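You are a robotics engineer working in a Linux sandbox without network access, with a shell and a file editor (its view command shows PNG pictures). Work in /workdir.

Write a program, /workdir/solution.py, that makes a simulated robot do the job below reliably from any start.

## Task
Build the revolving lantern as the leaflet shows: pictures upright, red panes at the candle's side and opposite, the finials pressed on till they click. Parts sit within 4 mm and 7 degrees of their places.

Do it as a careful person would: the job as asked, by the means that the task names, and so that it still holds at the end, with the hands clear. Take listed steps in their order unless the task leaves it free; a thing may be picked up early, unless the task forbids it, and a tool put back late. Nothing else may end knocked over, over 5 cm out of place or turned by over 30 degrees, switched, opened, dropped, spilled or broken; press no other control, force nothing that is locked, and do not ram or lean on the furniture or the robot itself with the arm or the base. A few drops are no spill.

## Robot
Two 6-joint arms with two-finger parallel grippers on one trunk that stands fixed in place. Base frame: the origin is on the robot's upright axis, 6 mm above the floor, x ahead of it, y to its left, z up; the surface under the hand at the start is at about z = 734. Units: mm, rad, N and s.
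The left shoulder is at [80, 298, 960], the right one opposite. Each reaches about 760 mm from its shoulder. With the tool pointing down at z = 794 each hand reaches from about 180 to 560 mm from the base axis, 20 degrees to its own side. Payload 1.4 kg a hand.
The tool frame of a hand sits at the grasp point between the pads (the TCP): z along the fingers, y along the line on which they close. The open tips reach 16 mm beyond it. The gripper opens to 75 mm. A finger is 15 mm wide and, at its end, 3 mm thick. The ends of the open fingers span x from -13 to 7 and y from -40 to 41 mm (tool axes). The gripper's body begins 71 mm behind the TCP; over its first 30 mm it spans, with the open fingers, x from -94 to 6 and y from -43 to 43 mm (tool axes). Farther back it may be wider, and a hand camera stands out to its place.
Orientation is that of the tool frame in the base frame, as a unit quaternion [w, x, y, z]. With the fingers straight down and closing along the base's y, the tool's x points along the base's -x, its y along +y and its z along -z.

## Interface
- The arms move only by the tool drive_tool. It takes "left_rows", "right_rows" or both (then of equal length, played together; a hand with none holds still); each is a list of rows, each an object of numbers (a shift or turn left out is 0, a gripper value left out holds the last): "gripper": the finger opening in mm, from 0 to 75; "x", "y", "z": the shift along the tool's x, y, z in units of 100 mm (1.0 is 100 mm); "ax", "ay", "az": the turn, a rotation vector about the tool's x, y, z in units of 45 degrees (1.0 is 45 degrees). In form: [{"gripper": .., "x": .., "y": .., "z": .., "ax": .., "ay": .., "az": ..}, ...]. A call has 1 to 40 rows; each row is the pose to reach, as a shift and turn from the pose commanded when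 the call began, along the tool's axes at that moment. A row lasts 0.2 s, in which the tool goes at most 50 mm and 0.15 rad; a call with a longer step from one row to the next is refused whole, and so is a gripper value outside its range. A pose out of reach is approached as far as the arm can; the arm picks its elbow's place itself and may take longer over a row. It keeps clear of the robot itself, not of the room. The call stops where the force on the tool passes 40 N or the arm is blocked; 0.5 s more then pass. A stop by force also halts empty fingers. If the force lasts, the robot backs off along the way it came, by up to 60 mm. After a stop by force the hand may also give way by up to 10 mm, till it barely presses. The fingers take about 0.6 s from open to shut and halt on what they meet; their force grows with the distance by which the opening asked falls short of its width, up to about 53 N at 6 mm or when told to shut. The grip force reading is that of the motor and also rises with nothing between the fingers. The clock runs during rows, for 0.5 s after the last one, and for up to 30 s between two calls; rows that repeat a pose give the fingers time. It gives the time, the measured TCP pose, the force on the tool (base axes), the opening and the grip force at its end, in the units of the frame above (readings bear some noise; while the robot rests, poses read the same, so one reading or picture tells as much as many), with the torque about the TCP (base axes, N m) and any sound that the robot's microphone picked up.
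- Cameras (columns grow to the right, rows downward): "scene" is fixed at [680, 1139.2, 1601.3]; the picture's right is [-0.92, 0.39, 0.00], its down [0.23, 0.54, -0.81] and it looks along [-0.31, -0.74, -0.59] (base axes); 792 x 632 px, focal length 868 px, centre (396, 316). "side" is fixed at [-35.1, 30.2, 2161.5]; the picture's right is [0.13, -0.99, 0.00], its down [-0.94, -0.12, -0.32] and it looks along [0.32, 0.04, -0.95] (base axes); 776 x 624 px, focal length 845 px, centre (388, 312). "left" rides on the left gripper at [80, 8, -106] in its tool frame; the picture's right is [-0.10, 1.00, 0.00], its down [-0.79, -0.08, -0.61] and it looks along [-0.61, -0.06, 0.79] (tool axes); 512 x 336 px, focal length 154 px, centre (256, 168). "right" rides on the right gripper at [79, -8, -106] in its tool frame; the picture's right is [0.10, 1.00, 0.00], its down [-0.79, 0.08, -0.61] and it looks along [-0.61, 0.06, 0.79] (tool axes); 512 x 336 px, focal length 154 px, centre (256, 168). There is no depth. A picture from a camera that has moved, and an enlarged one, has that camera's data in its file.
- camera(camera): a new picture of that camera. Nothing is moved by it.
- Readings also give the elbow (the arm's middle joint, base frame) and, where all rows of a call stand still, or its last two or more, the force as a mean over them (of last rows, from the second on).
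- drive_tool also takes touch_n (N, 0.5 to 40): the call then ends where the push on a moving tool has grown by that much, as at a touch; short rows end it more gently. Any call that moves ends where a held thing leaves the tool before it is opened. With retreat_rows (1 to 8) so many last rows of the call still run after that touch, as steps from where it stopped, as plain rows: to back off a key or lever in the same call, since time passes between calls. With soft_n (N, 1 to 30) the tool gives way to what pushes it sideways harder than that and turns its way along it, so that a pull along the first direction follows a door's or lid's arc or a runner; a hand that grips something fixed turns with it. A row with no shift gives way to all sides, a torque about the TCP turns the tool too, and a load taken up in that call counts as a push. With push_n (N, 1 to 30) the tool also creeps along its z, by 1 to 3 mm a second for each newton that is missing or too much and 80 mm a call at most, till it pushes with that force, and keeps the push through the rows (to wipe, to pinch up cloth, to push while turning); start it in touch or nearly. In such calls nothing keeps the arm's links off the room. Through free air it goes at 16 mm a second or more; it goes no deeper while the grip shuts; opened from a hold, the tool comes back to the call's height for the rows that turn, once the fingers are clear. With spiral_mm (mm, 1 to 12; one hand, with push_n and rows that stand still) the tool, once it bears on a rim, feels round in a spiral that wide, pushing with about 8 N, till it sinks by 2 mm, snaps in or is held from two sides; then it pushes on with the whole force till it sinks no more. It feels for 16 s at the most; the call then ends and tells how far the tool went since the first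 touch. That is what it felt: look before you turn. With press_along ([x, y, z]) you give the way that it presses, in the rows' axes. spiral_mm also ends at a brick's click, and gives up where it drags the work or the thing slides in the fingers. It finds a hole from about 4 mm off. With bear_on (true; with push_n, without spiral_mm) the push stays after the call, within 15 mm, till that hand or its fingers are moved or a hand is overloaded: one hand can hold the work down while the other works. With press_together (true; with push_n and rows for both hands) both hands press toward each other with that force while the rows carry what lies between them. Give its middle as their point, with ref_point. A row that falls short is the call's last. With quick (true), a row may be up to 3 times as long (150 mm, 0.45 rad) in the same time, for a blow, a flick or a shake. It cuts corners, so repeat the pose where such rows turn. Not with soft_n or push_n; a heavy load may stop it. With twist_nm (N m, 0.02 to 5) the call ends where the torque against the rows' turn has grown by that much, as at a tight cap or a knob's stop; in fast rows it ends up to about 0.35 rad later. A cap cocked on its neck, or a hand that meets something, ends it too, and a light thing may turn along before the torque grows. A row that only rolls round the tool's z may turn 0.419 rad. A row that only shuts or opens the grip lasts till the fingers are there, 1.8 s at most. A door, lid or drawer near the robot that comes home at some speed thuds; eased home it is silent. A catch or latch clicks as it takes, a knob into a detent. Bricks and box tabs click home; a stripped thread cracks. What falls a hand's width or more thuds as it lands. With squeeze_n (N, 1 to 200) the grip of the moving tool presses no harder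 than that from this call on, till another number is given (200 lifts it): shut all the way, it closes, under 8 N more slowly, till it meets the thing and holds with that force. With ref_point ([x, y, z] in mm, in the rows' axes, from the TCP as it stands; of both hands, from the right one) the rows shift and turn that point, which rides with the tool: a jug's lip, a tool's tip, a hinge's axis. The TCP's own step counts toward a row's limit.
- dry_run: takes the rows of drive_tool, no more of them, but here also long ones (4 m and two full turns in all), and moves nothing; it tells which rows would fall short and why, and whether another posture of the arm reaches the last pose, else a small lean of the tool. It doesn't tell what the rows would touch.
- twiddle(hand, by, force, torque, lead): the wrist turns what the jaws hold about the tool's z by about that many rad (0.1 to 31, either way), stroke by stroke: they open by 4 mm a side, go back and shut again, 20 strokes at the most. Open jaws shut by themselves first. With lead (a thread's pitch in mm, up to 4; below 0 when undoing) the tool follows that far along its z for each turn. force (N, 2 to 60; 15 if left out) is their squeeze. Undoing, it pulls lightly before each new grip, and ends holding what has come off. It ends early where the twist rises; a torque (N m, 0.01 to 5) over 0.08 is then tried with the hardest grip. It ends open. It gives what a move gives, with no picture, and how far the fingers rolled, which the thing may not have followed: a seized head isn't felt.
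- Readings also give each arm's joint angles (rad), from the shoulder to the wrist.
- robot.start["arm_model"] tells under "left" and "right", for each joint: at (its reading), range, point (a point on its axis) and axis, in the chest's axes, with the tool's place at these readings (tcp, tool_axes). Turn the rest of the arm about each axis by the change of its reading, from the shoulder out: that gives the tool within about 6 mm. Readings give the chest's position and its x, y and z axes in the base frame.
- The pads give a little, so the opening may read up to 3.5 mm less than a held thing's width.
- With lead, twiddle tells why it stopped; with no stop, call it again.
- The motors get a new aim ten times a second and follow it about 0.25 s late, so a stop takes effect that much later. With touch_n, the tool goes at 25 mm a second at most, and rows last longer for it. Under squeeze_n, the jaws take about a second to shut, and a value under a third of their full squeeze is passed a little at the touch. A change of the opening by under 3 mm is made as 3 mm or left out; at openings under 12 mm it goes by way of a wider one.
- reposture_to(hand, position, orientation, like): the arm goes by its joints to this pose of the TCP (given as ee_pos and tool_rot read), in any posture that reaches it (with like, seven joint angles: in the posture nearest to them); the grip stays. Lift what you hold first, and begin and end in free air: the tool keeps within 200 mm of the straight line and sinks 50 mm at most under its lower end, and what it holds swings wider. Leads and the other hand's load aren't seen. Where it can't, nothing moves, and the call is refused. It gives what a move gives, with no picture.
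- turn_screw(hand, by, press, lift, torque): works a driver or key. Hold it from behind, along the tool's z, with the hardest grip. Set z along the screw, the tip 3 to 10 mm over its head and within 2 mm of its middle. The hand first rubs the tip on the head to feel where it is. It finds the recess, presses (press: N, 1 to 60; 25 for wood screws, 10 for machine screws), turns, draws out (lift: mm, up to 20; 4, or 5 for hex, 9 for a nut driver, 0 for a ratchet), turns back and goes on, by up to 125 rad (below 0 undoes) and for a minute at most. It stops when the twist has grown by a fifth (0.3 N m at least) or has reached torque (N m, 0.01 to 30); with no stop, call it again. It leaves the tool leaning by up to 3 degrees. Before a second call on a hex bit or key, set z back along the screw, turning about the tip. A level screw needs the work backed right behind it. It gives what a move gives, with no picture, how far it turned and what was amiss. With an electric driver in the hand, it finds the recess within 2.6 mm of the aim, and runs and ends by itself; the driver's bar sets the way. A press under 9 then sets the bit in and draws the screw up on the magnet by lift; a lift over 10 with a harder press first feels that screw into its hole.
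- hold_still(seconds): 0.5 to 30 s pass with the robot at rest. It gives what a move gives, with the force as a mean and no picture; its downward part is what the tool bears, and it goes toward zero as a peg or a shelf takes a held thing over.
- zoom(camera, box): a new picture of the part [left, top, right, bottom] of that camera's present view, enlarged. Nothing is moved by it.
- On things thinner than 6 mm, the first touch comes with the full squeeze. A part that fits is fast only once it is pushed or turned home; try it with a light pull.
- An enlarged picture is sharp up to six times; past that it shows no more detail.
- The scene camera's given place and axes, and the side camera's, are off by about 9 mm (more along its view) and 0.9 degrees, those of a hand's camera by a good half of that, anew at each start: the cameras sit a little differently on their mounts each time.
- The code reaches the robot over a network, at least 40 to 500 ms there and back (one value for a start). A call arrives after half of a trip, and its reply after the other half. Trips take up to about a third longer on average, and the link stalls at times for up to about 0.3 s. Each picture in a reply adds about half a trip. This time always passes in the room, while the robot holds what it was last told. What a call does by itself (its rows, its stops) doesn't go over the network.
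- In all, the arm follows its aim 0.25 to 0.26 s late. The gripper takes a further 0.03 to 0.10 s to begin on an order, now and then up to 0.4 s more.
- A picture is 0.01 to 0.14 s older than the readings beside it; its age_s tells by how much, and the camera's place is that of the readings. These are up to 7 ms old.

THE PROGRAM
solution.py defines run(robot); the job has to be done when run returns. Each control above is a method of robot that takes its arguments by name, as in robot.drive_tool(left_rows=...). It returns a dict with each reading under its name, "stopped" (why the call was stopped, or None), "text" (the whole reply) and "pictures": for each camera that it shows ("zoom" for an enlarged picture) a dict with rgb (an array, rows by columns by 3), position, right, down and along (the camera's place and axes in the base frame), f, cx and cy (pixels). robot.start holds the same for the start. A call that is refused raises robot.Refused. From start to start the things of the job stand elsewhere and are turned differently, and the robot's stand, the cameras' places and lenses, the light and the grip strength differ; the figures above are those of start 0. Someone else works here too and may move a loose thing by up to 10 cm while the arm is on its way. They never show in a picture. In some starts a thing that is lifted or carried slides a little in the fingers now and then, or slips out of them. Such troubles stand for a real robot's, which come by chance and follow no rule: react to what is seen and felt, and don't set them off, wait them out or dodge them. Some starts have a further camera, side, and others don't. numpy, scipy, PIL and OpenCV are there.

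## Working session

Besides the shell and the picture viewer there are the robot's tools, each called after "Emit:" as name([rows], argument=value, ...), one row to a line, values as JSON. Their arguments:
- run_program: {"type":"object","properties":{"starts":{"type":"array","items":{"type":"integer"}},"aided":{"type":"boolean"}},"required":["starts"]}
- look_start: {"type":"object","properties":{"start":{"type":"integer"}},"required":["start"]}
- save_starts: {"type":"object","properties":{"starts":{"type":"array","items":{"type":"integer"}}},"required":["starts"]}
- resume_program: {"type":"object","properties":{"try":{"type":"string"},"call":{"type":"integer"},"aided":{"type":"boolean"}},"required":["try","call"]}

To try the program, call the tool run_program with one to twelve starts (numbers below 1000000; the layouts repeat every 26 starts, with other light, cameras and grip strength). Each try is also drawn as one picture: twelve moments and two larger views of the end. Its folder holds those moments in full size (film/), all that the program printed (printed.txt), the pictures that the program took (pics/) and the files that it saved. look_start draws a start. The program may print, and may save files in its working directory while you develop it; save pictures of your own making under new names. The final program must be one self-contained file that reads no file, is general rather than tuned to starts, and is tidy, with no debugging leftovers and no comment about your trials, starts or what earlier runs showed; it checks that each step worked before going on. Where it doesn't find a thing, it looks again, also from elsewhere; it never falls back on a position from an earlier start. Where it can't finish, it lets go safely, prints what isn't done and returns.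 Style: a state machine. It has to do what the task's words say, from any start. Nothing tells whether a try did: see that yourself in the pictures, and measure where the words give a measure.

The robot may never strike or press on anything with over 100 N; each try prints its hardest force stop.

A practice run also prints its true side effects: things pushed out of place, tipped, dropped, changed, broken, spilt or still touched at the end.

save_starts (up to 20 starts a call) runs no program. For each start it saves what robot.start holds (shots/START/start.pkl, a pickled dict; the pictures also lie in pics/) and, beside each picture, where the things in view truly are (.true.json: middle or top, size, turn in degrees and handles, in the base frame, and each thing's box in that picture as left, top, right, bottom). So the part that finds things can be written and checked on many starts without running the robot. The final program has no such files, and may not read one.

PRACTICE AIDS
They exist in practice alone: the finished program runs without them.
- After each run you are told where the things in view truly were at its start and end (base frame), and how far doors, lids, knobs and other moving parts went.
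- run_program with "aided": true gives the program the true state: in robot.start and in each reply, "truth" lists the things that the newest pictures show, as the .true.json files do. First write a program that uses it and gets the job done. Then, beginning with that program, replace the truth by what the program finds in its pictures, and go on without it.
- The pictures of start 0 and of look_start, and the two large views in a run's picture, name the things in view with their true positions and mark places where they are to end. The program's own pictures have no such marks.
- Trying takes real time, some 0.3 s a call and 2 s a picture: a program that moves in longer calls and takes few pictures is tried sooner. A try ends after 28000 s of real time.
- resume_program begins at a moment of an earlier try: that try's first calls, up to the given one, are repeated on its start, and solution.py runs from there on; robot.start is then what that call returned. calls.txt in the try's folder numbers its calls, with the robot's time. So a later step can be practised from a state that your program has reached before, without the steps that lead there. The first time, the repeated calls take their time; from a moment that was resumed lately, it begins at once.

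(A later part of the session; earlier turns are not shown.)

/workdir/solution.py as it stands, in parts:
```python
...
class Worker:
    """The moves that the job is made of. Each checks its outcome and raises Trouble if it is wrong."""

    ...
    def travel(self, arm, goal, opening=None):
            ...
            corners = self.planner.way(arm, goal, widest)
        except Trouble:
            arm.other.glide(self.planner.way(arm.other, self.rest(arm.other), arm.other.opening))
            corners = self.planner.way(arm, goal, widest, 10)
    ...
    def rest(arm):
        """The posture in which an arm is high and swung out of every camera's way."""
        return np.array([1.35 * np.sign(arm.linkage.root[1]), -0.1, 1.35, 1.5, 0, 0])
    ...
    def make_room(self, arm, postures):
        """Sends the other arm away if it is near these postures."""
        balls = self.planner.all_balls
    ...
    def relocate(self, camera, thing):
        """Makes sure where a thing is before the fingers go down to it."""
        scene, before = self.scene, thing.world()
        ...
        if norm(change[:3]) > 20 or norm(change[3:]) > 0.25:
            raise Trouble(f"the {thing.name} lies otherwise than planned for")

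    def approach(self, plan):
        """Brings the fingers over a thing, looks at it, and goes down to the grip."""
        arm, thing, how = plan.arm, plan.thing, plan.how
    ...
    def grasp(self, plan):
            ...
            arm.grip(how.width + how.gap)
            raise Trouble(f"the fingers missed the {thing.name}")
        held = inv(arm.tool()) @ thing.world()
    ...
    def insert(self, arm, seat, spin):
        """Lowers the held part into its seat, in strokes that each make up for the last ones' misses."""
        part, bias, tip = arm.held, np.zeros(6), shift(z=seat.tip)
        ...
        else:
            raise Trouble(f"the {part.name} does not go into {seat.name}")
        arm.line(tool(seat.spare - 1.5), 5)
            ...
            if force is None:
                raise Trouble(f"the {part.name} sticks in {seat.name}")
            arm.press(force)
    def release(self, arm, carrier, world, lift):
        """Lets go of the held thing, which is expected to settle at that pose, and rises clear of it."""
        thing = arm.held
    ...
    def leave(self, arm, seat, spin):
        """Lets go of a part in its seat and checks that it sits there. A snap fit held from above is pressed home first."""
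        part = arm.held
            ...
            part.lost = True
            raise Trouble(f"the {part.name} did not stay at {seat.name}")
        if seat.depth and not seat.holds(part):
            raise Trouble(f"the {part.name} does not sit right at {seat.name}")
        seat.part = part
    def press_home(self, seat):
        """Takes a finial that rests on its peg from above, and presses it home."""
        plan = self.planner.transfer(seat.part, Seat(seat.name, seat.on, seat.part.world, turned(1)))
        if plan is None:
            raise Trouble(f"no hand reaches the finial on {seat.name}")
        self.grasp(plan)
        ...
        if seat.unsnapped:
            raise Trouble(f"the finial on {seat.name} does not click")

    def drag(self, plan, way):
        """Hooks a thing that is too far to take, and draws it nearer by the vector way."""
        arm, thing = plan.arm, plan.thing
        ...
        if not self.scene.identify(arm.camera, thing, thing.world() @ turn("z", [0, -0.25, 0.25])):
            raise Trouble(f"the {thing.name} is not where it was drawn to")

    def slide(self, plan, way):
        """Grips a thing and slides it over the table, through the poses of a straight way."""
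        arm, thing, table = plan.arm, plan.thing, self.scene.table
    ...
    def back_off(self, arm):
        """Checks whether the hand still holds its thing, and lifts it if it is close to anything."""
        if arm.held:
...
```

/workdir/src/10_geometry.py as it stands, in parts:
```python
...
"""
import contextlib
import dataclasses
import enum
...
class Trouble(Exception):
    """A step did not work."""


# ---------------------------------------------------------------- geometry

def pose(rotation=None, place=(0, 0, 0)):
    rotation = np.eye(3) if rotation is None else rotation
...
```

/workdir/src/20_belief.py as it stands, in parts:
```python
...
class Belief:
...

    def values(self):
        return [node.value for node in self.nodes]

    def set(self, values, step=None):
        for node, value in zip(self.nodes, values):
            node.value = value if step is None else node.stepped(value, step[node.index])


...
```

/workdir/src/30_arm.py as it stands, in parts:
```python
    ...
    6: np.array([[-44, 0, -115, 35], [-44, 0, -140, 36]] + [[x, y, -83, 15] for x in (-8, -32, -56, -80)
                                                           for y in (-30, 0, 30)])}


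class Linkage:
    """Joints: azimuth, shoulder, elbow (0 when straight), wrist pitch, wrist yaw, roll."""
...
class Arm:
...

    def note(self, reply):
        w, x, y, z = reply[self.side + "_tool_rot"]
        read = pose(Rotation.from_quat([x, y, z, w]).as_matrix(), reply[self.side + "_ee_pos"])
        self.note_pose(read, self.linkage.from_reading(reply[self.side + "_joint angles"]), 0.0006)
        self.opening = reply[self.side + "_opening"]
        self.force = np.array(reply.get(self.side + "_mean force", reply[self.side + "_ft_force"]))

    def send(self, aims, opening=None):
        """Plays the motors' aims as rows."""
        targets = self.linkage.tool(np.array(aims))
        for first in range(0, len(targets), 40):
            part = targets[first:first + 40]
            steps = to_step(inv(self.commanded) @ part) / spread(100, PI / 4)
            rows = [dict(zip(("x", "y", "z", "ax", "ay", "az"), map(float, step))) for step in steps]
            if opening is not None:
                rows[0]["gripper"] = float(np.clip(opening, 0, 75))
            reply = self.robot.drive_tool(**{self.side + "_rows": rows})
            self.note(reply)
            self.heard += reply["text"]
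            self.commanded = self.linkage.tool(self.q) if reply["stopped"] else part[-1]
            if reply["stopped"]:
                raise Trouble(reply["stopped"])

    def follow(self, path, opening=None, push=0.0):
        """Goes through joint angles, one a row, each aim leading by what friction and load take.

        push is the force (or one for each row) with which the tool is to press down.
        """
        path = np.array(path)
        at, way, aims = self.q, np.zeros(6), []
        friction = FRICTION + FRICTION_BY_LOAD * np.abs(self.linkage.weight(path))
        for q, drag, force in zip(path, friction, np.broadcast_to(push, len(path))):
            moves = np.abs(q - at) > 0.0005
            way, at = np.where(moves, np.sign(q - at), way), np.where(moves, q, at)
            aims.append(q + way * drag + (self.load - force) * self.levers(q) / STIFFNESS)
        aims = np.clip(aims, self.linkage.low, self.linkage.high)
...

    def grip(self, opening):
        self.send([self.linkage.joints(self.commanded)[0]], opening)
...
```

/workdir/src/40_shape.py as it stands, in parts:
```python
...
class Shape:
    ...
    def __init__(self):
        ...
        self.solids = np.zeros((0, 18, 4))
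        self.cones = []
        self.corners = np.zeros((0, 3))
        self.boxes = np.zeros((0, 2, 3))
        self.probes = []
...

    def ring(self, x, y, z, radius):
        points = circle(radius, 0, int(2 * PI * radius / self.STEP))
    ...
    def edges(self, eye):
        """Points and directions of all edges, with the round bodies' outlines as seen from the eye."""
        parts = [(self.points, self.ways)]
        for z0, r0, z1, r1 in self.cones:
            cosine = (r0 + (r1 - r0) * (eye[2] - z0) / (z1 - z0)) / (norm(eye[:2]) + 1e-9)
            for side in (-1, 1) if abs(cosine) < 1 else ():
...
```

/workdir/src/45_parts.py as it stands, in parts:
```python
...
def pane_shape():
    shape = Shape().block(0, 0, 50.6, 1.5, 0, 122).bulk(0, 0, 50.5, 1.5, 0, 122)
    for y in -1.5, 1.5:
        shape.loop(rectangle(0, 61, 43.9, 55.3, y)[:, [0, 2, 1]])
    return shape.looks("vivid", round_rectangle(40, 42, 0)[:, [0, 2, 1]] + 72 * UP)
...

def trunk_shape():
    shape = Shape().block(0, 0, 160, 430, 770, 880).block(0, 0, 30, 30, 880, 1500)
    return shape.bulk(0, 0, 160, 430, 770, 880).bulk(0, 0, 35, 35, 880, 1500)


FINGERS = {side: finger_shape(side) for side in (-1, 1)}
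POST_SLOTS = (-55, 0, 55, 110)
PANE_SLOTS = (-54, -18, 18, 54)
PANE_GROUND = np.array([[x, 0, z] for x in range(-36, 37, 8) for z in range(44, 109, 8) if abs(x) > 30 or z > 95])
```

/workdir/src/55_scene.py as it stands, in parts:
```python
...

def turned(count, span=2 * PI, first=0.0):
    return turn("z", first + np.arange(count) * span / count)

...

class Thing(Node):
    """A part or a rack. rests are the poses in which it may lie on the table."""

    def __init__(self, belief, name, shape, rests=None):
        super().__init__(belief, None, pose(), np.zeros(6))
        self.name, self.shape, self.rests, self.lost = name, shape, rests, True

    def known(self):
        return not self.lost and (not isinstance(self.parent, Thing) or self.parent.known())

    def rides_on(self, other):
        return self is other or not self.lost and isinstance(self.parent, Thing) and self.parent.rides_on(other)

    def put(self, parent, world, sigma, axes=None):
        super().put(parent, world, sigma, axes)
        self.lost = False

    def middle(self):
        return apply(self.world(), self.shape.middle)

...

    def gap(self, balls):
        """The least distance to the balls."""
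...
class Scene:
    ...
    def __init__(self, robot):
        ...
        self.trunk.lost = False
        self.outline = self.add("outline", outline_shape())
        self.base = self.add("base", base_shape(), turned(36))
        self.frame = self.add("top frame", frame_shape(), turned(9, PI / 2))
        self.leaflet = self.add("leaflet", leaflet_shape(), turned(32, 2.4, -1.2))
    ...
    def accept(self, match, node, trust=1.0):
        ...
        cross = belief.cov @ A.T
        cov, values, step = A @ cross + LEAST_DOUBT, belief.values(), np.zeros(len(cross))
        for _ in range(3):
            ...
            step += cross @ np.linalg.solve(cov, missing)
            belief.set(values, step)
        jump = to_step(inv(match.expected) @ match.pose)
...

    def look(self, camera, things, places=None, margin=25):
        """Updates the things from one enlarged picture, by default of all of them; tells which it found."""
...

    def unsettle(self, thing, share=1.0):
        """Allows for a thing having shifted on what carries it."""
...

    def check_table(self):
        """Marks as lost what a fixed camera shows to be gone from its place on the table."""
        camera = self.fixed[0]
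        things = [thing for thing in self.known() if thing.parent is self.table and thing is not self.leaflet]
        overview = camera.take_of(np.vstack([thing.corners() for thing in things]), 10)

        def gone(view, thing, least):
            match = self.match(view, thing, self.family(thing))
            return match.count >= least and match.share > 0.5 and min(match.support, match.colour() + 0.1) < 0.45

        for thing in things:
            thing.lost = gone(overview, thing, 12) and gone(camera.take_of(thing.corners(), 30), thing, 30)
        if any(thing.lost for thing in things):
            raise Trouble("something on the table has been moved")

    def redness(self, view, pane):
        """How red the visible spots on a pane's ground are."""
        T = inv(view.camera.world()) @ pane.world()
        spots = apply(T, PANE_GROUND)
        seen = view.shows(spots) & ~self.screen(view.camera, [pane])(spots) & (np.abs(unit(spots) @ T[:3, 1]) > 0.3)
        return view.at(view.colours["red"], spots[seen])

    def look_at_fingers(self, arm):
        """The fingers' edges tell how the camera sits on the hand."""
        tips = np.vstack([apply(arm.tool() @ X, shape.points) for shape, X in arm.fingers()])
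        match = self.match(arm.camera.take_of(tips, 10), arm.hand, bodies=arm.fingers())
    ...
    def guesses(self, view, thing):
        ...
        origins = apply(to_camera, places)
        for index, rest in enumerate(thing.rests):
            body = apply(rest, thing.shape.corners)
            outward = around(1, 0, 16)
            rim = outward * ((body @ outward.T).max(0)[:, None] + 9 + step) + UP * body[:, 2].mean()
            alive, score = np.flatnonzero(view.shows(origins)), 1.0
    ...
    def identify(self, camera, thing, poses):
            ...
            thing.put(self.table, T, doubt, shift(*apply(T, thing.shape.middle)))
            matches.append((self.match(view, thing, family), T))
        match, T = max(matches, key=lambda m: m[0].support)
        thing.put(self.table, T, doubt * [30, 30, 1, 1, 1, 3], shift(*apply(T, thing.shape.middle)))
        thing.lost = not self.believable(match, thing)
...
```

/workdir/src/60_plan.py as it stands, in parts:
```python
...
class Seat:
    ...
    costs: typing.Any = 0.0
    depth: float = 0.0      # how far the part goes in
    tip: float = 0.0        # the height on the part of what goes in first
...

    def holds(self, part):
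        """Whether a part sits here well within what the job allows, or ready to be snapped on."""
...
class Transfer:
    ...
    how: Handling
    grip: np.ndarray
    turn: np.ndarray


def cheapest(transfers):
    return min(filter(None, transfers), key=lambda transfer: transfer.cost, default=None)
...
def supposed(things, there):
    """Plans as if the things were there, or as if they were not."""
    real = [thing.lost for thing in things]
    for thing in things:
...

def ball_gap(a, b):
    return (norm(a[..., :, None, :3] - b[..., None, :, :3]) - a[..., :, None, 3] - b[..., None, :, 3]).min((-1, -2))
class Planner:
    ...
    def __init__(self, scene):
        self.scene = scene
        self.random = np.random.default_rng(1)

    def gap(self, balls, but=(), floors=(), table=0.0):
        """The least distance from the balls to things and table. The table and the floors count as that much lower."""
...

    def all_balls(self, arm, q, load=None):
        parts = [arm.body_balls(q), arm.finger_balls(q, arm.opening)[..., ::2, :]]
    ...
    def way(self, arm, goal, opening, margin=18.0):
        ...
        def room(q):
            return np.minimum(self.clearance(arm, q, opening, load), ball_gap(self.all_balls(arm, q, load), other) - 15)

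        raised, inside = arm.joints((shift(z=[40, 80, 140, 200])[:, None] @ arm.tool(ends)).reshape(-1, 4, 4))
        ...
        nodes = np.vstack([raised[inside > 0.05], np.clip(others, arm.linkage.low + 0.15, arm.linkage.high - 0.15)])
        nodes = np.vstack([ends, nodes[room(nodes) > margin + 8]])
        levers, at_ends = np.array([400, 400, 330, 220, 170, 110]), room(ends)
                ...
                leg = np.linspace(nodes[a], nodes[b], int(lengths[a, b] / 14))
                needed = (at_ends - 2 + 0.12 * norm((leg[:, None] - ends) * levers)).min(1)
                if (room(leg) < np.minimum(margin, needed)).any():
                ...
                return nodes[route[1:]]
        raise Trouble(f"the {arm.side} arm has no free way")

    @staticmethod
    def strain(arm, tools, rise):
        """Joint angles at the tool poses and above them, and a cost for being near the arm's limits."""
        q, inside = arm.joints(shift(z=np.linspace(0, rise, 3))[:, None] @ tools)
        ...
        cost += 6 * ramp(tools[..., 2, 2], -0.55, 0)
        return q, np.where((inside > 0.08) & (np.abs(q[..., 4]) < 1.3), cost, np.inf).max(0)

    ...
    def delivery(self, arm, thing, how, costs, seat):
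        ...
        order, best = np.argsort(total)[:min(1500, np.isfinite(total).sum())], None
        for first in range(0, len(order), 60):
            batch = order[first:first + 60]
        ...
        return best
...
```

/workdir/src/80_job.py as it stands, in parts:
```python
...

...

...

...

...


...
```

```bash
cd /workdir && cat > tmp/x1.py <<'E'

np.set_printoptions(linewidth=200, suppress=True, precision=1)
def run(robot):
    S=Scene(robot); arm=S.arms[0]
    def rows(Ts): return [dict(zip(("x","y","z","ax","ay","az"),map(float,s))) for s in to_step(inv(arm.commanded)@np.array(Ts))/spread(100,PI/4)]
    home=np.array([0,.3,1.4,1.2,0,0]); 
    def probe(tag):
        e=[]
        for s in (1,-1):
            arm.glide([home+s*.1,home]); e.append(arm.q-home)
        print(tag,1000*np.mean(e,0))
    def est(r):
        tau=arm.linkage.jacobian(arm.q).T@np.r_[np.array(r.get('left_mean force',r['left_ft_force']))/1000,r['left_moment']]
        return arm.q-tau/STIFFNESS
    probe('clean')
    for k in range(3):
        r=robot.hold_still(seconds=1); arm.note(r); print('est-cmd',1000*(est(r)-arm.linkage.joints(arm.commanded)[0]),'q-cmd',1000*(arm.q-arm.linkage.joints(arm.commanded)[0]))
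    q=np.array([-1.15,0.48,1.65,0.9,-0.02,0.77])
    for mode in ('measured','reposture'):
        arm.glide([q-[0,.3,0,-.3,0,0],q],30); print(arm.heard.count('out of reach'))
        arm.commanded=arm.linkage.tool(arm.q)
        if mode=='reposture':
            for dz in (0,40):
                if dz: arm.line(shift(z=dz)@arm.tool(),10); arm.commanded=arm.linkage.tool(arm.q)
                r=robot.hold_still(seconds=.5); t=r['time_s']
                try:
                    r=robot.reposture_to(hand='left',position=r['left_ee_pos'],orientation=r['left_tool_rot'],like=r['left_joint angles']); q0=arm.q; arm.note(r); print('ok',r['time_s']-t,1000*(arm.q-q0),arm.opening,[l for l in r['text'].split('\n') if '_' not in l[:7]]); break
                except robot.Refused as e: print('refused',e)
        arm.glide([q-[0,.3,0,-.3,0,0]]); probe(mode)
E
cat src/[1-8][0-9]_*.py tmp/x1.py > solution.py
```

```text
(no output)
```

Emit:
run_program(starts=[0], aided=true)

```text
start 0: the program ran to its end; ended at 46 s after 15 calls; force stops 0; side effects: none; picture: runs/015_start0/film.png
truly, at the start (base frame, mm): lantern base middle [494.0, 278.0, 744.0], turned 75.0 degrees; lantern post middle [537.0, -36.0, 822.0], turned -87.0 degrees; lantern post middle [540.0, -91.0, 822.0], turned -87.0 degrees; lantern post middle [543.0, -146.0, 822.0], turned -87.0 degrees; lantern post middle [545.0, -200.0, 822.0], turned -87.0 degrees; lantern pane middle [427.0, 462.0, 803.0], turned -93.0 degrees; lantern pane middle [463.0, 460.0, 803.0], turned -93.0 degrees; lantern pane middle [503.0, 458.0, 803.0], turned -93.0 degrees; lantern pane middle [539.0, 456.0, 803.0], turned -93.0 degrees; battery candle middle [407.0, -93.0, 757.0], turned 6.0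 degrees; spindle middle [534.0, 19.0, 810.0], turned -87.0 degrees; vane wheel middle [336.0, 159.0, 767.0], turned -112.0 degrees; top frame middle [312.0, 474.0, 739.0], turned -5.0 degrees; finial middle [290.0, 78.0, 743.0], turned 153.0 degrees; finial middle [443.0, 62.0, 743.0], turned -85.0 degrees; finial middle [249.0, -133.0, 743.0], turned 54.0 degrees
truly, at the end (base frame, mm): lantern base middle [494.0, 278.0, 744.0], turned 75.0 degrees; lantern post middle [537.0, -36.0, 822.0], turned -87.0 degrees; lantern post middle [540.0, -91.0, 822.0], turned -87.0 degrees; lantern post middle [543.0, -146.0, 822.0], turned -87.0 degrees; lantern post middle [545.0, -200.0, 822.0], turned -87.0 degrees; lantern pane middle [427.0, 462.0, 803.0], turned -93.0 degrees; lantern pane middle [463.0, 460.0, 803.0], turned -93.0 degrees; lantern pane middle [503.0, 458.0, 803.0], turned -93.0 degrees; lantern pane middle [539.0, 456.0, 803.0], turned -93.0 degrees; battery candle middle [407.0, -93.0, 757.0], turned 6.0 degrees; spindle middle [534.0, 19.0, 810.0], turned -87.0 degrees; vane wheel middle [336.0, 159.0, 767.0], turned -112.0 degrees; top frame middle [312.0, 474.0, 739.0], turned -5.0 degrees; finial middle [290.0, 78.0, 743.0], turned 153.0 degrees; finial middle [443.0, 62.0, 743.0], turned -85.0 degrees; finial middle [249.0, -133.0, 743.0], turned 54.0 degrees
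clean [-2.5  2.9 -3.6  3.3 -3.6 -0.1]
est-cmd [ -6.   -2.9 -12.    1.7 -14.8  -3.7] q-cmd [ -7.4  -5.6 -13.8   0.4 -11.3  -6.7]
est-cmd [ -6.   -2.8 -12.   -1.4 -15.8  -3.4] q-cmd [ -7.4  -5.6 -13.8   0.4 -11.3  -6.7]
est-cmd [ -6.9  -3.4 -12.6  -2.5 -14.7  -3.8] q-cmd [ -7.4  -5.6 -13.8   0.4 -11.3  -6.7]
1
measured [-10.5  13.3 -15.9   3.9 -14.    0.8]
1
ok 1.2000000000000028 [ 1.6 -0.4 -0.   0.2  1.1 -0.2] 29.9 ['chest position: [0.1, -0.0, 959.9]', 'chest axes: [[1.0, 0.0, 0.0], [0.0, 1.0, 0.0], [0.0, 0.0, 1.0]]']
reposture [-1.1 -0.7  1.  -0.4 -0.7 -1.1]
```

```bash
cd /workdir && cp -r src tmp/src_v1 && cat > tmp/ed.py <<'E'
def sub(f,a,b,n=1):
    p='/workdir/src/'+f if '/' not in f else f; s=open(p).read()
    assert s.count(a)>=1,('missing',f,a[:70]); assert n!=1 or s.count(a)==1,('many',f,a[:70])
    open(p,'w').write(s.replace(a,b))
def block(f,a,b,new):
    """replace from a up to (not including) b"""
    p='/workdir/src/'+f; s=open(p).read(); i=s.index(a); j=s.index(b,i+1) if b else len(s)
    open(p,'w').write(s[:i]+new+s[j:])
E
python3 - <<'E'
import sys; sys.path+=['tmp']
from ed import *
# ---- arm
sub('30_arm.py','''                                                           for y in (-30, 0, 30)])}
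''','''                                                           for y in (-30, 0, 30)])}
# Balls round the fingers and the camera that the robot's own control keeps off its trunk.
GUARD_BALLS = np.array([[-3, -11, 8, 44], [-3, 11, 8, 44], [-14, -35, -48, 44], [-14, 35, -48, 44], [82, 0, -119, 34]])
''')
block('30_arm.py','''    def note(self, reply):''','''    def follow(''','''    def note(self, reply):
        self.note_pose(self.read_pose(reply), self.linkage.from_reading(reply[self.side + "_joint angles"]), 0.0006)
        self.opening = reply[self.side + "_opening"]
        self.force = np.array(reply.get(self.side + "_mean force", reply[self.side + "_ft_force"]))
        self.heard += reply["text"]

    def read_pose(self, reply):
        w, x, y, z = reply[self.side + "_tool_rot"]
        return pose(Rotation.from_quat([x, y, z, w]).as_matrix(), reply[self.side + "_ee_pos"])

    def anchor(self, reply):
        """Commands the pose that was read, so that it is known from where the next rows count."""
        self.commanded = self.read_pose(reply)
        with contextlib.suppress(self.robot.Refused):
            self.note(self.robot.reposture_to(hand=self.side, position=reply[self.side + "_ee_pos"],
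                                              orientation=reply[self.side + "_tool_rot"],
                                              like=reply[self.side + "_joint angles"]))

    def send(self, aims, opening=None):
        """Plays the motors' aims as rows."""
        targets = self.linkage.tool(np.array(aims))
        for first in range(0, len(targets), 40):
            part = targets[first:first + 40]
            steps = to_step(inv(self.commanded) @ part) / spread(100, PI / 4)
            rows = [dict(zip(("x", "y", "z", "ax", "ay", "az"), map(float, step))) for step in steps]
            if opening is not None:
                rows[0]["gripper"] = float(np.clip(opening, 0, 75))
            reply = self.robot.drive_tool(**{self.side + "_rows": rows})
            self.note(reply)
            self.commanded = part[-1]
            if reply["stopped"] or "out of reach" in reply["text"]:
                self.anchor(reply)
                raise Trouble(reply["stopped"] or f"the {self.side} arm fell short of a pose")

''')
# ---- shape: painted lines
sub('40_shape.py','''        self.cones = []
''','''        self.cones = []
        self.prints = []
''')
sub('40_shape.py','''    def ring(self,''','''    def printed(self, corners, normal):
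        """A loop printed on a face, which shows only from the front."""
        self.prints.append((Shape().loop(corners), np.array(normal)))
        return self

    def ring(self,''')
sub('40_shape.py','''        parts = [(self.points, self.ways)]
''','''        parts = [(self.points, self.ways)]
        parts += [(lines.points, lines.ways) for lines, normal in self.prints if unit(eye - self.middle) @ normal > 0.2]
''')
sub('45_parts.py','''    for y in -1.5, 1.5:
        shape.loop(rectangle(0, 61, 43.9, 55.3, y)[:, [0, 2, 1]])''','''    for side in -1, 1:
        shape.printed(rectangle(0, 61, 43.9, 55.3, 1.5 * side)[:, [0, 2, 1]], [0, side, 0])''')
block('45_parts.py','def trunk_shape','FINGERS = ','''def trunk_shape():
    shape = Shape()
    for box in (0, 0, 155, 430, 770, 843), (0, 0, 32, 32, 843, 1500), (60, 298, 50, 50, 843, 982), (60, -298, 50, 50, 843, 982):
        shape.block(*box).bulk(*box)
    return shape


''')
# ---- belief: snapshots
sub('20_belief.py','''    def values(self):
        return [node.value for node in self.nodes]

    def set(self, values, step=None):
        for node, value in zip(self.nodes, values):
            node.value = value if step is None else node.stepped(value, step[node.index])
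''','''    def save(self):
        return [node.value for node in self.nodes], self.cov.copy()

    def restore(self, saved, step=None):
        self.cov = saved[1].copy()
        for node, value in zip(self.nodes, saved[0]):
            node.value = value if step is None else node.stepped(value, step[node.index])
''')
sub('55_scene.py','cov, values, step = A @ cross + LEAST_DOUBT, belief.values(), np.zeros(len(cross))','cov, saved, step = A @ cross + LEAST_DOUBT, belief.save(), np.zeros(len(cross))')
sub('55_scene.py','belief.set(values, step)','belief.restore(saved, step)')
block('55_scene.py','    def look(self','    def unsettle','''    def look(self, cameras, things, places=None, margin=25):
        """Updates the things from enlarged pictures, by default of all of them; tells which it found."""
        places = np.vstack([thing.corners() for thing in things]) if places is None else places
        views = [camera.take_of(places, margin) for camera in cameras]
        return [self.observe(views, thing) for thing in things]

    def observe(self, views, thing):
        """Whether a thing is about where it is believed to be; None if the pictures don't show that place.

        Only if it fits poorly there is it sought in the wider range to which it may have shifted.
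        """
        before = self.belief.save()
        score = self.fit(views, thing)
        if score is None:
            return None
        best = self.belief.save()
        for order in itertools.permutations(views) if score < 0.7 else ():
            self.belief.restore(before)
            self.unsettle(thing)
            shifted = self.fit(order, thing) or 0
            if shifted > max(0.5, score + 0.08):
                score, best = shifted, self.belief.save()
        self.belief.restore(best if score > 0.45 else before)
        return bool(score > 0.45)

    def fit(self, views, thing):
        """Takes in the matches of a thing in the pictures; tells how well it fits them."""
        scores, counts = [], []
        for view in views:
            match = self.match(view, thing)
            if match.count >= 20:
                scores.append(match.support - max(match.surprise - 12, 0) / 40)
                counts.append(match.count)
                if scores[-1] > 0.45:
                    self.accept(match, thing, ramp(scores[-1], 0.4, 0.75) ** 2)
        return np.average(scores, weights=counts) if counts else None

''')
block('55_scene.py','    def check_table','    def redness','''    def check_table(self):
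        """Marks as lost what a fixed camera shows to be gone from its place on the table."""
        unseen = things = [thing for thing in self.known() if thing.parent is self.table and thing is not self.leaflet]
        for camera in self.fixed:
            if unseen:
                overview = camera.take_of(np.vstack([thing.corners() for thing in unseen]), 25)
                verdicts = {thing: self.still_there(overview, thing, 12, 0) for thing in unseen}
                for thing in unseen:
                    if verdicts[thing] is False:
                        thing.lost = self.still_there(camera.take_of(thing.corners(), 35), thing, 30, 0.5) is False
                unseen = [thing for thing in unseen if verdicts[thing] is None]
        if any(thing.lost for thing in things):
            raise Trouble("no longer in its place: " + ", ".join(thing.name for thing in things if thing.lost))

    def still_there(self, view, thing, least_count, share):
        """Like observe, but the belief stays as it is."""
        before = self.belief.save()
        self.unsettle(thing, share)
        match = self.match(view, thing)
        self.belief.restore(before)
        if match.count >= least_count and match.share > 0.4:
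            return bool(min(match.support, match.colour() + 0.1) > 0.45)
        return None

''')
sub('55_scene.py','''            matches.append((self.match(view, thing, family), T))
''','''            matches += [(self.match(view, thing, group), T) for group in (family, [thing])[:len(family)]]
''')
sub('55_scene.py','''        match, T = max(matches, key=lambda m: m[0].support)
''','''        match, T = max(matches, key=lambda m: m[0].support + 0.25 * (len(m[0].bodies) > 1))
''')
# ---- planner
block('60_plan.py','''    def gap(self, balls''','''    def all_balls''','''    def gaps(self, balls, but=(), floors=(), table=0.0):
        """The distances from the balls to the table and each thing. Table and floors count as that much lower."""
        return [(balls[..., 2] - balls[..., 3]).min(-1) - self.scene.table_z() + table] + [
            thing.gap(balls) + table * (thing in floors) for thing in self.scene.known() if thing not in but]

    def gap(self, balls, but):
        """The least distance from the balls to the things."""
        return np.min(self.gaps(balls, but)[1:], 0)

    def clearances(self, arm, q, opening, load=None, gripped=(), beside=()):
        """The gaps (mm) between the parts of the arm and all else. load is a thing and its pose in the tool's axes.

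        The fingers may touch the things in gripped, and the load those in beside.
        """
        scene, body, fingers = self.scene, arm.body_balls(q), arm.finger_balls(q, opening)
        upper, carried = len(LINK_BALLS[1]), scene.family(load[0]) if load else []
        hand = np.concatenate([body[..., -len(CAMERA_BALLS) - len(LINK_BALLS[6]):, :], fingers[..., ::4, :]], -2)
        gaps = [*self.gaps(body[..., upper:, :], carried, table=4), ball_gap(hand, body[..., :upper + 4, :]) + 8,
                *self.gaps(fingers, [*carried, *gripped], (scene.base, scene.frame), 12),
                scene.trunk.gap(moved(arm.linkage.tool(q), GUARD_BALLS)) - 7]
        if load:
            balls = moved(arm.tool(q) @ load[1], load[0].shape.balls)
            gaps += [*self.gaps(balls, [*carried, *beside], table=15), ball_gap(balls, body[..., :upper, :])]
        return gaps

    def clearance(self, *posture, **options):
        return np.min(self.clearances(*posture, **options), 0)

''')
sub('60_plan.py','''            return np.minimum(self.clearance(arm, q, opening, load), ball_gap(self.all_balls(arm, q, load), other) - 15)
''','''            return np.array([*self.clearances(arm, q, opening, load), ball_gap(self.all_balls(arm, q, load), other) - 15])
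''')
sub('60_plan.py','nodes[room(nodes) > margin + 8]','nodes[room(nodes).min(0) > margin + 8]')
sub('60_plan.py','needed = (at_ends - 2 + 0.12 * norm((leg[:, None] - ends) * levers)).min(1)','needed = (at_ends[:, None] - 4 + 0.1 * norm((leg[:, None] - ends) * levers)).min(2)')
block('60_plan.py','''    depth: float = 0.0 ''','''    def holds''','''    rims: tuple = ()        # the heights over the seat at which the part can catch on its way in
    tip: float = 0.0        # the height on the part of what has to be aimed best
    spare: float = 0.0      # the last of the way, which the fingers can't go
    part: Thing = None
    unsnapped: bool = False     # a snap fit that has yet to click

    @property
    def depth(self):
        return max(self.rims, default=0)

    def goals(self):
        return shift(z=self.spare) @ self.where() @ self.turns

''')
sub('60_plan.py','''    grip: np.ndarray
    turn: np.ndarray
''','''    grip: np.ndarray
    seat: Seat = None
    turn: np.ndarray = None
''')
sub('60_plan.py','how.grips[grip[k]], seat.turns[goal[k]])','how.grips[grip[k]], seat, seat.turns[goal[k]])')
sub('60_plan.py','''    @staticmethod
    def strain(arm, tools, rise):''','''    def strain(self, arm, tools, rise):''')
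sub('60_plan.py','(inside > 0.08) &','(inside > 0.08 - 0.07 * self.daring) &')
sub('60_plan.py','''    @staticmethod
    def crowding(clearance):
        return np.where(clearance > 3, 5 * ramp(clearance, 14, 2) ** 2, np.inf)''','''    def crowding(self, clearance):
        return np.where(clearance > 3 - 4 * self.daring, 9 * ramp(clearance, 14, -2) ** 2, np.inf)''')
sub('60_plan.py','''        self.random = np.random.default_rng(1)
''','''        self.random = np.random.default_rng(1)
        self.daring = 0.0       # from 0 to 1: how much of the usual margins may be given up
''')
E
cat tmp/sim.py
```

```text
# kinematic dry run of the whole job with perfect sight
exec(open('tmp/lib.py').read())
import os
OFFLINE=True; STOP_AT=os.environ.get('STOP','')
exec(open('src/90_dev.py').read())
LOG=[]
def log(*a): LOG.append(' '.join(map(str,a)))
class Kin:
    class Refused(Exception): pass
    def __init__(s,st): s.start=st
def send(arm,aims,opening=None,**k):
    D.n+=1; D.t+=len(aims)*.2+.8
    if opening is not None: arm.opening=opening or D.width
def follow(arm,path,opening=None,**k):
    send(arm,path,opening); arm.calibration.q=np.array(path[-1]); arm.commanded=arm.linkage.tool(arm.q); arm.heard+='click'
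    if arm.held is D.job.scene.pane_rack: pass
Arm.send,Arm.follow=send,follow
Scene.look=lambda S,c,things,*a,**k:[True]*len(things)
Scene.identify=lambda *a,**k:True
Scene.observe=lambda *a:True
Scene.redness=lambda S,v,p:[1-S.panes.index(p)%2]*20
Scene.check_table=Camera.take_of=Scene.look_at_fingers=Scene.balance=Camera.take=Job.search_with=lambda *a:None
@hook(Worker,'grasp')
def _(old,W,plan,*a): D.width=plan.how.width-1; return old(W,plan,*a)
exec(open('tmp/simfix.py').read()) if os.path.exists('tmp/simfix.py') else 0
Job.lost=lambda j:[]
@hook(Job,'step')
def _(old,job):
    D.job=job; D.steps+=1
    if job.state.name not in D.saved and not os.environ.get('FROM'):
        D.saved.add(job.state.name); P(open(f'tmp/ck/{D.s}_{job.state.name}','wb')).dump(job)
    if D.steps>70: log('TROUBLE LOOP',job.state.name); job.state=State.DONE
    else: old(job)
def load(s,state): D.job=U(open(f'tmp/ck/{s}_{state}','rb')).load(); return D.job
def fresh(s):
    S=true_scene(s); extra=pickle.load(open('tmp/extra.pkl','rb'))[s]
    if extra['leaflet'] is not None: S.leaflet.put(S.table,shift(z=S.table_z())@extra['leaflet'],np.zeros(6))
    for f in S.finials:
        for T in extra['finials']+[shift(x,-250)@f.rests[s%12+1] for x in (300,370,420)]:
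            T=shift(*T[:2,3],S.table_z())@turn('z',yaw_of(T))@f.rests[int(T[2,2]<.5)]@shift(z=12*(T[2,2]<.5))
            if f.lost and min(norm(g.middle()-apply(T,f.shape.middle)) for g in S.known())>30: f.put(S.table,T,np.zeros(6))
    S0=globals()['Scene']; globals()['Scene']=lambda r:S; job=Job(Proxy()); globals()['Scene']=S0
    for o in S.arms+S.fixed+[a.camera for a in S.arms]:
        o.robot=job.robot
        if hasattr(o,'whole'): o.whole.rgb=o.whole.light=None
    return job
D.robot=Kin(None)
for s in map(int,sys.argv[1:]):
    job=load(s,os.environ['FROM']) if os.environ.get('FROM') else fresh(s)
    D.n=D.t=D.steps=0; LOG.clear(); t0=time.time(); D.s=s; D.saved=set(); out=io.StringIO()
    with contextlib.redirect_stdout(out): job.run()
    open(f'tmp/sim{s}.txt','w').write('\n'.join(LOG))
    print(s,'t=%.0f cpu=%.0f'%(D.t,time.time()-t0),' '.join(('RACK' if 'rack' in l else l.split()[1][:2])+('L' if 'left' in l else 'R')+l.split()[-1].split('.')[0] for l in LOG if l.startswith('GRASP') and (l.split()[1] in ('finial','HOOK','top') or 'rack' in l or float(l.split()[-1])>3)),'FAIL' if 'Not done' in out.getvalue() else '',set(l[8:] for l in LOG if l.startswith('TROUBLE')) or '',flush=True)
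```

```bash
cd /workdir && python3 - <<'E'
import sys; sys.path+=['tmp']
from ed import *
# ---- scene
block('55_scene.py','class Thing(Node)','    def put(self','''class Thing(Node):
    """A part or a rack. rests are the poses in which it may lie on the table."""

    def __init__(self, belief, name, shape, rests=None):
        super().__init__(belief, None, pose(), np.zeros(6))
        self.name, self.shape, self.rests = name, shape, rests
        self.lost = True        # it has to be looked for
        self.solid = True       # the arms keep clear of where it was last seen

    def known(self):
        return not self.lost and (not isinstance(self.parent, Thing) or self.parent.known())

    def rides_on(self, other):
        return self is other or not self.lost and isinstance(self.parent, Thing) and self.parent.rides_on(other)

    def forget(self):
        self.parent, self.value, self.lost = None, pose(), True

''')
sub('55_scene.py','''        self.outline = self.add("outline", outline_shape())
''','''        self.outline = self.add("outline", outline_shape())
        self.outline.solid = False
''')
sub('55_scene.py','''    def unsettle(self, thing, share=1.0):''','''    def seek(self, views, thing, carrier, poses):
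        """Tries poses for a thing on a carrier, and keeps the best one if it fits well."""
        best, most = None, 0.62
        thing.put(carrier, poses[0], np.zeros(6))
        before = self.belief.save()
        for T in poses:
            thing.put(carrier, T, np.zeros(6))
            self.unsettle(thing)
            score = self.fit(views, thing) or 0
            if score > most:
                best, most = self.belief.save(), score
            self.belief.restore(before)
        self.belief.restore(best or before)
        return best is not None

    def unsettle(self, thing, share=1.0):''')
sub('55_scene.py','''        for index, rest in enumerate(thing.rests):
''','''        for index, rest in enumerate(thing.rests):
            if thing.parent and len(self.family(thing)) > 1 and abs(wrap(yaw_of(rest) - yaw_of(thing.value))) > PI / 4:
                continue
''')
# ---- planner
sub('60_plan.py','for thing in self.scene.known() if thing not in but]','for thing in self.scene.things if thing.solid and thing not in but]')
block('60_plan.py','''    real = [thing.lost for thing in things]''','def ball_gap','''    real = [thing.solid for thing in things]
    for thing in things:
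        thing.solid = there
    try:
        yield
    finally:
        for thing, solid in zip(things, real):
            thing.solid = solid


''')
E
cat > src/70_work.py <<'E'


# ---------------------------------------------------------------- skills

WEIGHTS = {"base": 3.0, "candle": 0.15, "spindle": 0.6, "vane wheel": 0.15, "post": 0.35, "pane": 0.4,
           "top frame": 0.9, "finial": 0.35}
SWINGS = shift(z=8) @ turn("y", [0, -0.3, 0.3, -0.6, 0.6, -0.9, 0.9, -1.2, 1.2]) @ shift(z=-8)


class Worker:
    """The moves that the job is made of. Each checks its outcome and raises Trouble if it is wrong."""

    def __init__(self, scene):
        self.scene, self.planner = scene, Planner(scene)

    # ------------------------------------------------------------ getting about

    def travel(self, arm, goal, opening=None):
        widest = max(arm.opening, opening or 0)
        try:
            corners = self.planner.way(arm, goal, widest)
        except Trouble:
            if not arm.other.held:
                arm.other.glide(self.planner.way(arm.other, self.rest(arm.other), arm.other.opening))
            corners = self.planner.way(arm, goal, widest, 10)
        arm.glide(corners, opening)

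    @staticmethod
    def rest(arm):
        """The posture in which an arm is high and swung out of every camera's way."""
        return np.array([1.35 * np.sign(arm.linkage.root[1]), -0.1, 1.35, 1.5, 0, 0])

    def park(self, *arms):
        for arm in arms:
            if norm(arm.q - self.rest(arm)) > 0.2 and not arm.held:
                self.travel(arm, self.rest(arm))

    def make_room(self, arm, postures):
        """Sends the other arm away if it is near these postures."""
        balls = self.planner.all_balls
        if ball_gap(balls(arm, postures), balls(arm.other, arm.other.q)).min() < 45:
            self.park(arm.other)

    def face(self, arm, things, **options):
        """Takes an arm's camera to where it sees the things."""
        points = np.vstack([moved(thing.world(), thing.shape.balls)[::4, :3] for thing in things])
        self.travel(arm, self.planner.viewpoint(arm, points, things, **options), 75)

    def back_off(self, arm):
        """Checks whether the hand still holds its thing, and lifts it if it is close to anything."""
        if arm.held:
            arm.grip(0)
            if arm.opening < 0.4 * arm.held_width:
                arm.held.forget()
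                arm.held, arm.load = None, 0.0
        load = arm.held and (arm.held, arm.held.value)
        if self.planner.clearance(arm, arm.q, arm.opening, load) < 8:
            q, inside = arm.joints(shift(z=np.arange(10, 190, 10)) @ arm.tool())
            q = q[:max(1, np.argmin(np.r_[inside, -1] > 0))]
            arm.follow(q[:np.argmax(np.minimum(self.planner.clearance(arm, q, arm.opening, load), 15)) + 1])

    # ------------------------------------------------------------ taking things

    def relocate(self, camera, thing):
        """Makes sure where a thing is before the fingers go down to it."""
        scene, before, missing = self.scene, thing.world(), thing
        if thing.name == "finial" and thing.parent is scene.table:
            spot = shift(*thing.middle()[:2], thing.corners()[:, 2].min())
            found = scene.identify(camera, thing, spot @ turn("z", yaw_of(before)) @ thing.rests)
        else:
            carriers = [thing.parent] if isinstance(thing.parent, Thing) else []
            scene.unsettle(thing, 0.2)
            *carried, found = scene.look([camera], [*carriers, thing], thing.corners(), 40)
            missing = thing.parent if carried == [False] else thing
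        if not found:
            missing.lost = True
            scene.find(camera.take(), missing)
            raise Trouble(f"the {missing.name} is not where it was")
        change = to_step(inv(before) @ thing.world())
        if norm(change[:3]) > 20 or norm(change[3:]) > 0.25:
            raise Trouble(f"the {thing.name} lies otherwise than planned for")

    def approach(self, plan):
        """Brings the fingers over a thing, looks at it, and goes down to the grip."""
        arm, thing, how = plan.arm, plan.thing, plan.how

        def tool(height):
            return shift(z=height) @ thing.world() @ plan.grip

        postures = arm.solve(tool(np.array([how.lift, 0])))
        self.make_room(arm, postures)
        self.travel(arm, postures[0], how.width + how.gap)
        self.relocate(arm.camera, thing)
        bias = np.zeros(6)
        for top, bottom in (how.lift, how.lift - 18), (how.lift - 6, 3), (18, 0), (18, 0), (18, 0):
            arm.stroke(*tool(np.array([top, bottom])) @ from_step(-bias), 0.5)
            miss = to_step(inv(tool(bottom)) @ arm.tool())
            bias += 0.6 * miss
            if norm(miss[:3]) > 12:
                raise Trouble(f"the fingers don't get to the {thing.name}")
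            if bottom == 0 and norm(miss[:3]) < 2:
                break

    def grasp(self, plan):
        arm, thing, how = plan.arm, plan.thing, plan.how
        self.approach(plan)
        arm.grip(0)
        if not max(how.width - 4.5, 1) < arm.opening < how.width + 4:
            arm.grip(how.width + how.gap)
            raise Trouble(f"the fingers missed the {thing.name}")
        held = inv(arm.tool()) @ thing.world()
        step = to_step(held @ plan.grip) * [1, 0, 1, 0, 1, 0]
        thing.put(arm.hand, arm.tool() @ from_step(step) @ inv(plan.grip), spread([2, 1, 2], 0.04), arm.tool())
        arm.held, arm.held_width, arm.heard = thing, arm.opening, ""

    def pick(self, plan):
        arm, thing = plan.arm, plan.thing
        self.grasp(plan)
        arm.load = WEIGHTS[thing.name]
        arm.line(shift(z=plan.how.lift) @ arm.tool(), 7)
        self.scene.unsettle(thing, 0.3)
        if arm.opening < 0.4 * arm.held_width:
            raise Trouble(f"the {thing.name} has slipped out of the fingers")
        if self.scene.look([arm.camera], [thing]) == [False]:
            self.find_in_fingers(arm, [arm.camera])

    def find_in_fingers(self, arm, cameras):
        """Finds a held thing that has swung far round between the pads."""
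        poses = arm.tool() @ SWINGS @ arm.held.value
        views = [camera.take_of(np.vstack(apply(poses, arm.held.shape.corners)), 10) for camera in cameras]
        if not self.scene.seek(views, arm.held, arm.hand, poses):
            raise Trouble(f"the {arm.held.name} is not seen in the fingers")

    # ------------------------------------------------------------ putting things in their seats

    def carry(self, plan):
        """Brings the held thing over its seat, with the other hand's camera watching."""
        arm, seat, goal = plan.arm, plan.seat, plan.goal()
        postures = arm.solve(shift(z=[seat.depth, seat.spare, seat.depth + HOVER]) @ goal @ plan.grip)
        if not seat.rims:
            self.make_room(arm, postures)
            self.scene.check_table()
            self.travel(arm, postures[-1])
            return
        balls = plan.thing.shape.balls[:, :3]
        lowest = balls[balls[:, 2] < balls[:, 2].min() + 1]
        points = np.vstack([part[np.linspace(0, len(part) - 1, 12).astype(int)] for part in (lowest, balls)])
        points = apply(shift(z=seat.depth) @ goal, points)
        across = points.mean(0) - (arm.tool(postures[0]) @ arm.camera.value)[:3, 3]
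        lookout = self.planner.viewpoint(arm.other, points, [plan.thing], across, postures)
        self.travel(arm.other, lookout, 75)
        self.scene.check_table()
        self.travel(arm, postures[-1])
        if norm(arm.other.q - lookout) > 0.1:
            self.travel(arm.other, lookout)

    def watch(self, plan):
        """Looks at a part and at what is round its seat; tells whether the part is found."""
        scene, part, seat = self.scene, plan.thing, plan.seat
        places = np.vstack([part.corners(), part.corners() - min(2 * seat.depth, 40) * UP])
        around_it = [thing for thing in scene.family(seat.on) if thing is not part]
        *others, found = scene.look(plan.cameras(), [*around_it, part], places)
        if others.count(False) > others.count(True):
            seat.on.lost = True
            raise Trouble(f"the {seat.on.name} is not where it was")
        return found

    def insert(self, plan):
        """Lowers the held part into its seat, in strokes that each make up for the last ones' misses."""
        arm, part, seat = plan.arm, plan.thing, plan.seat
        bias, tip, rims, first_goal = np.zeros(6), shift(z=seat.tip), list(seat.rims), plan.goal()

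        def tool(height, aside=(0, 0)):
            return shift(*aside, height) @ plan.goal() @ tip @ from_step(-bias) @ inv(part.value @ tip)

        def stroke(rim, depth, aside=(0, 0)):
            arm.stroke(tool(rim + 18, aside), tool(rim - depth, aside), 0.6)
            return to_step(inv(shift(*aside, rim - depth) @ plan.goal() @ tip) @ part.world() @ tip)

        def seen(share):
            """How far the part is beside its seat, and how high over it."""
            self.scene.unsettle(part, share)
            if not self.watch(plan):
                self.find_in_fingers(arm, plan.cameras())
            if norm((plan.goal() - first_goal)[:2, 3]) > 20:
                raise Trouble(f"{seat.name} has shifted")
            x, y, z = ((part.world() - plan.goal()) @ tip)[:3, 3]
            return np.hypot(x, y), z

        seen(0.4)
        for _ in range(4):
            bias += 0.8 * stroke(seat.depth, -5)
            if not rims or seen(0.08)[0] < 6:
                break
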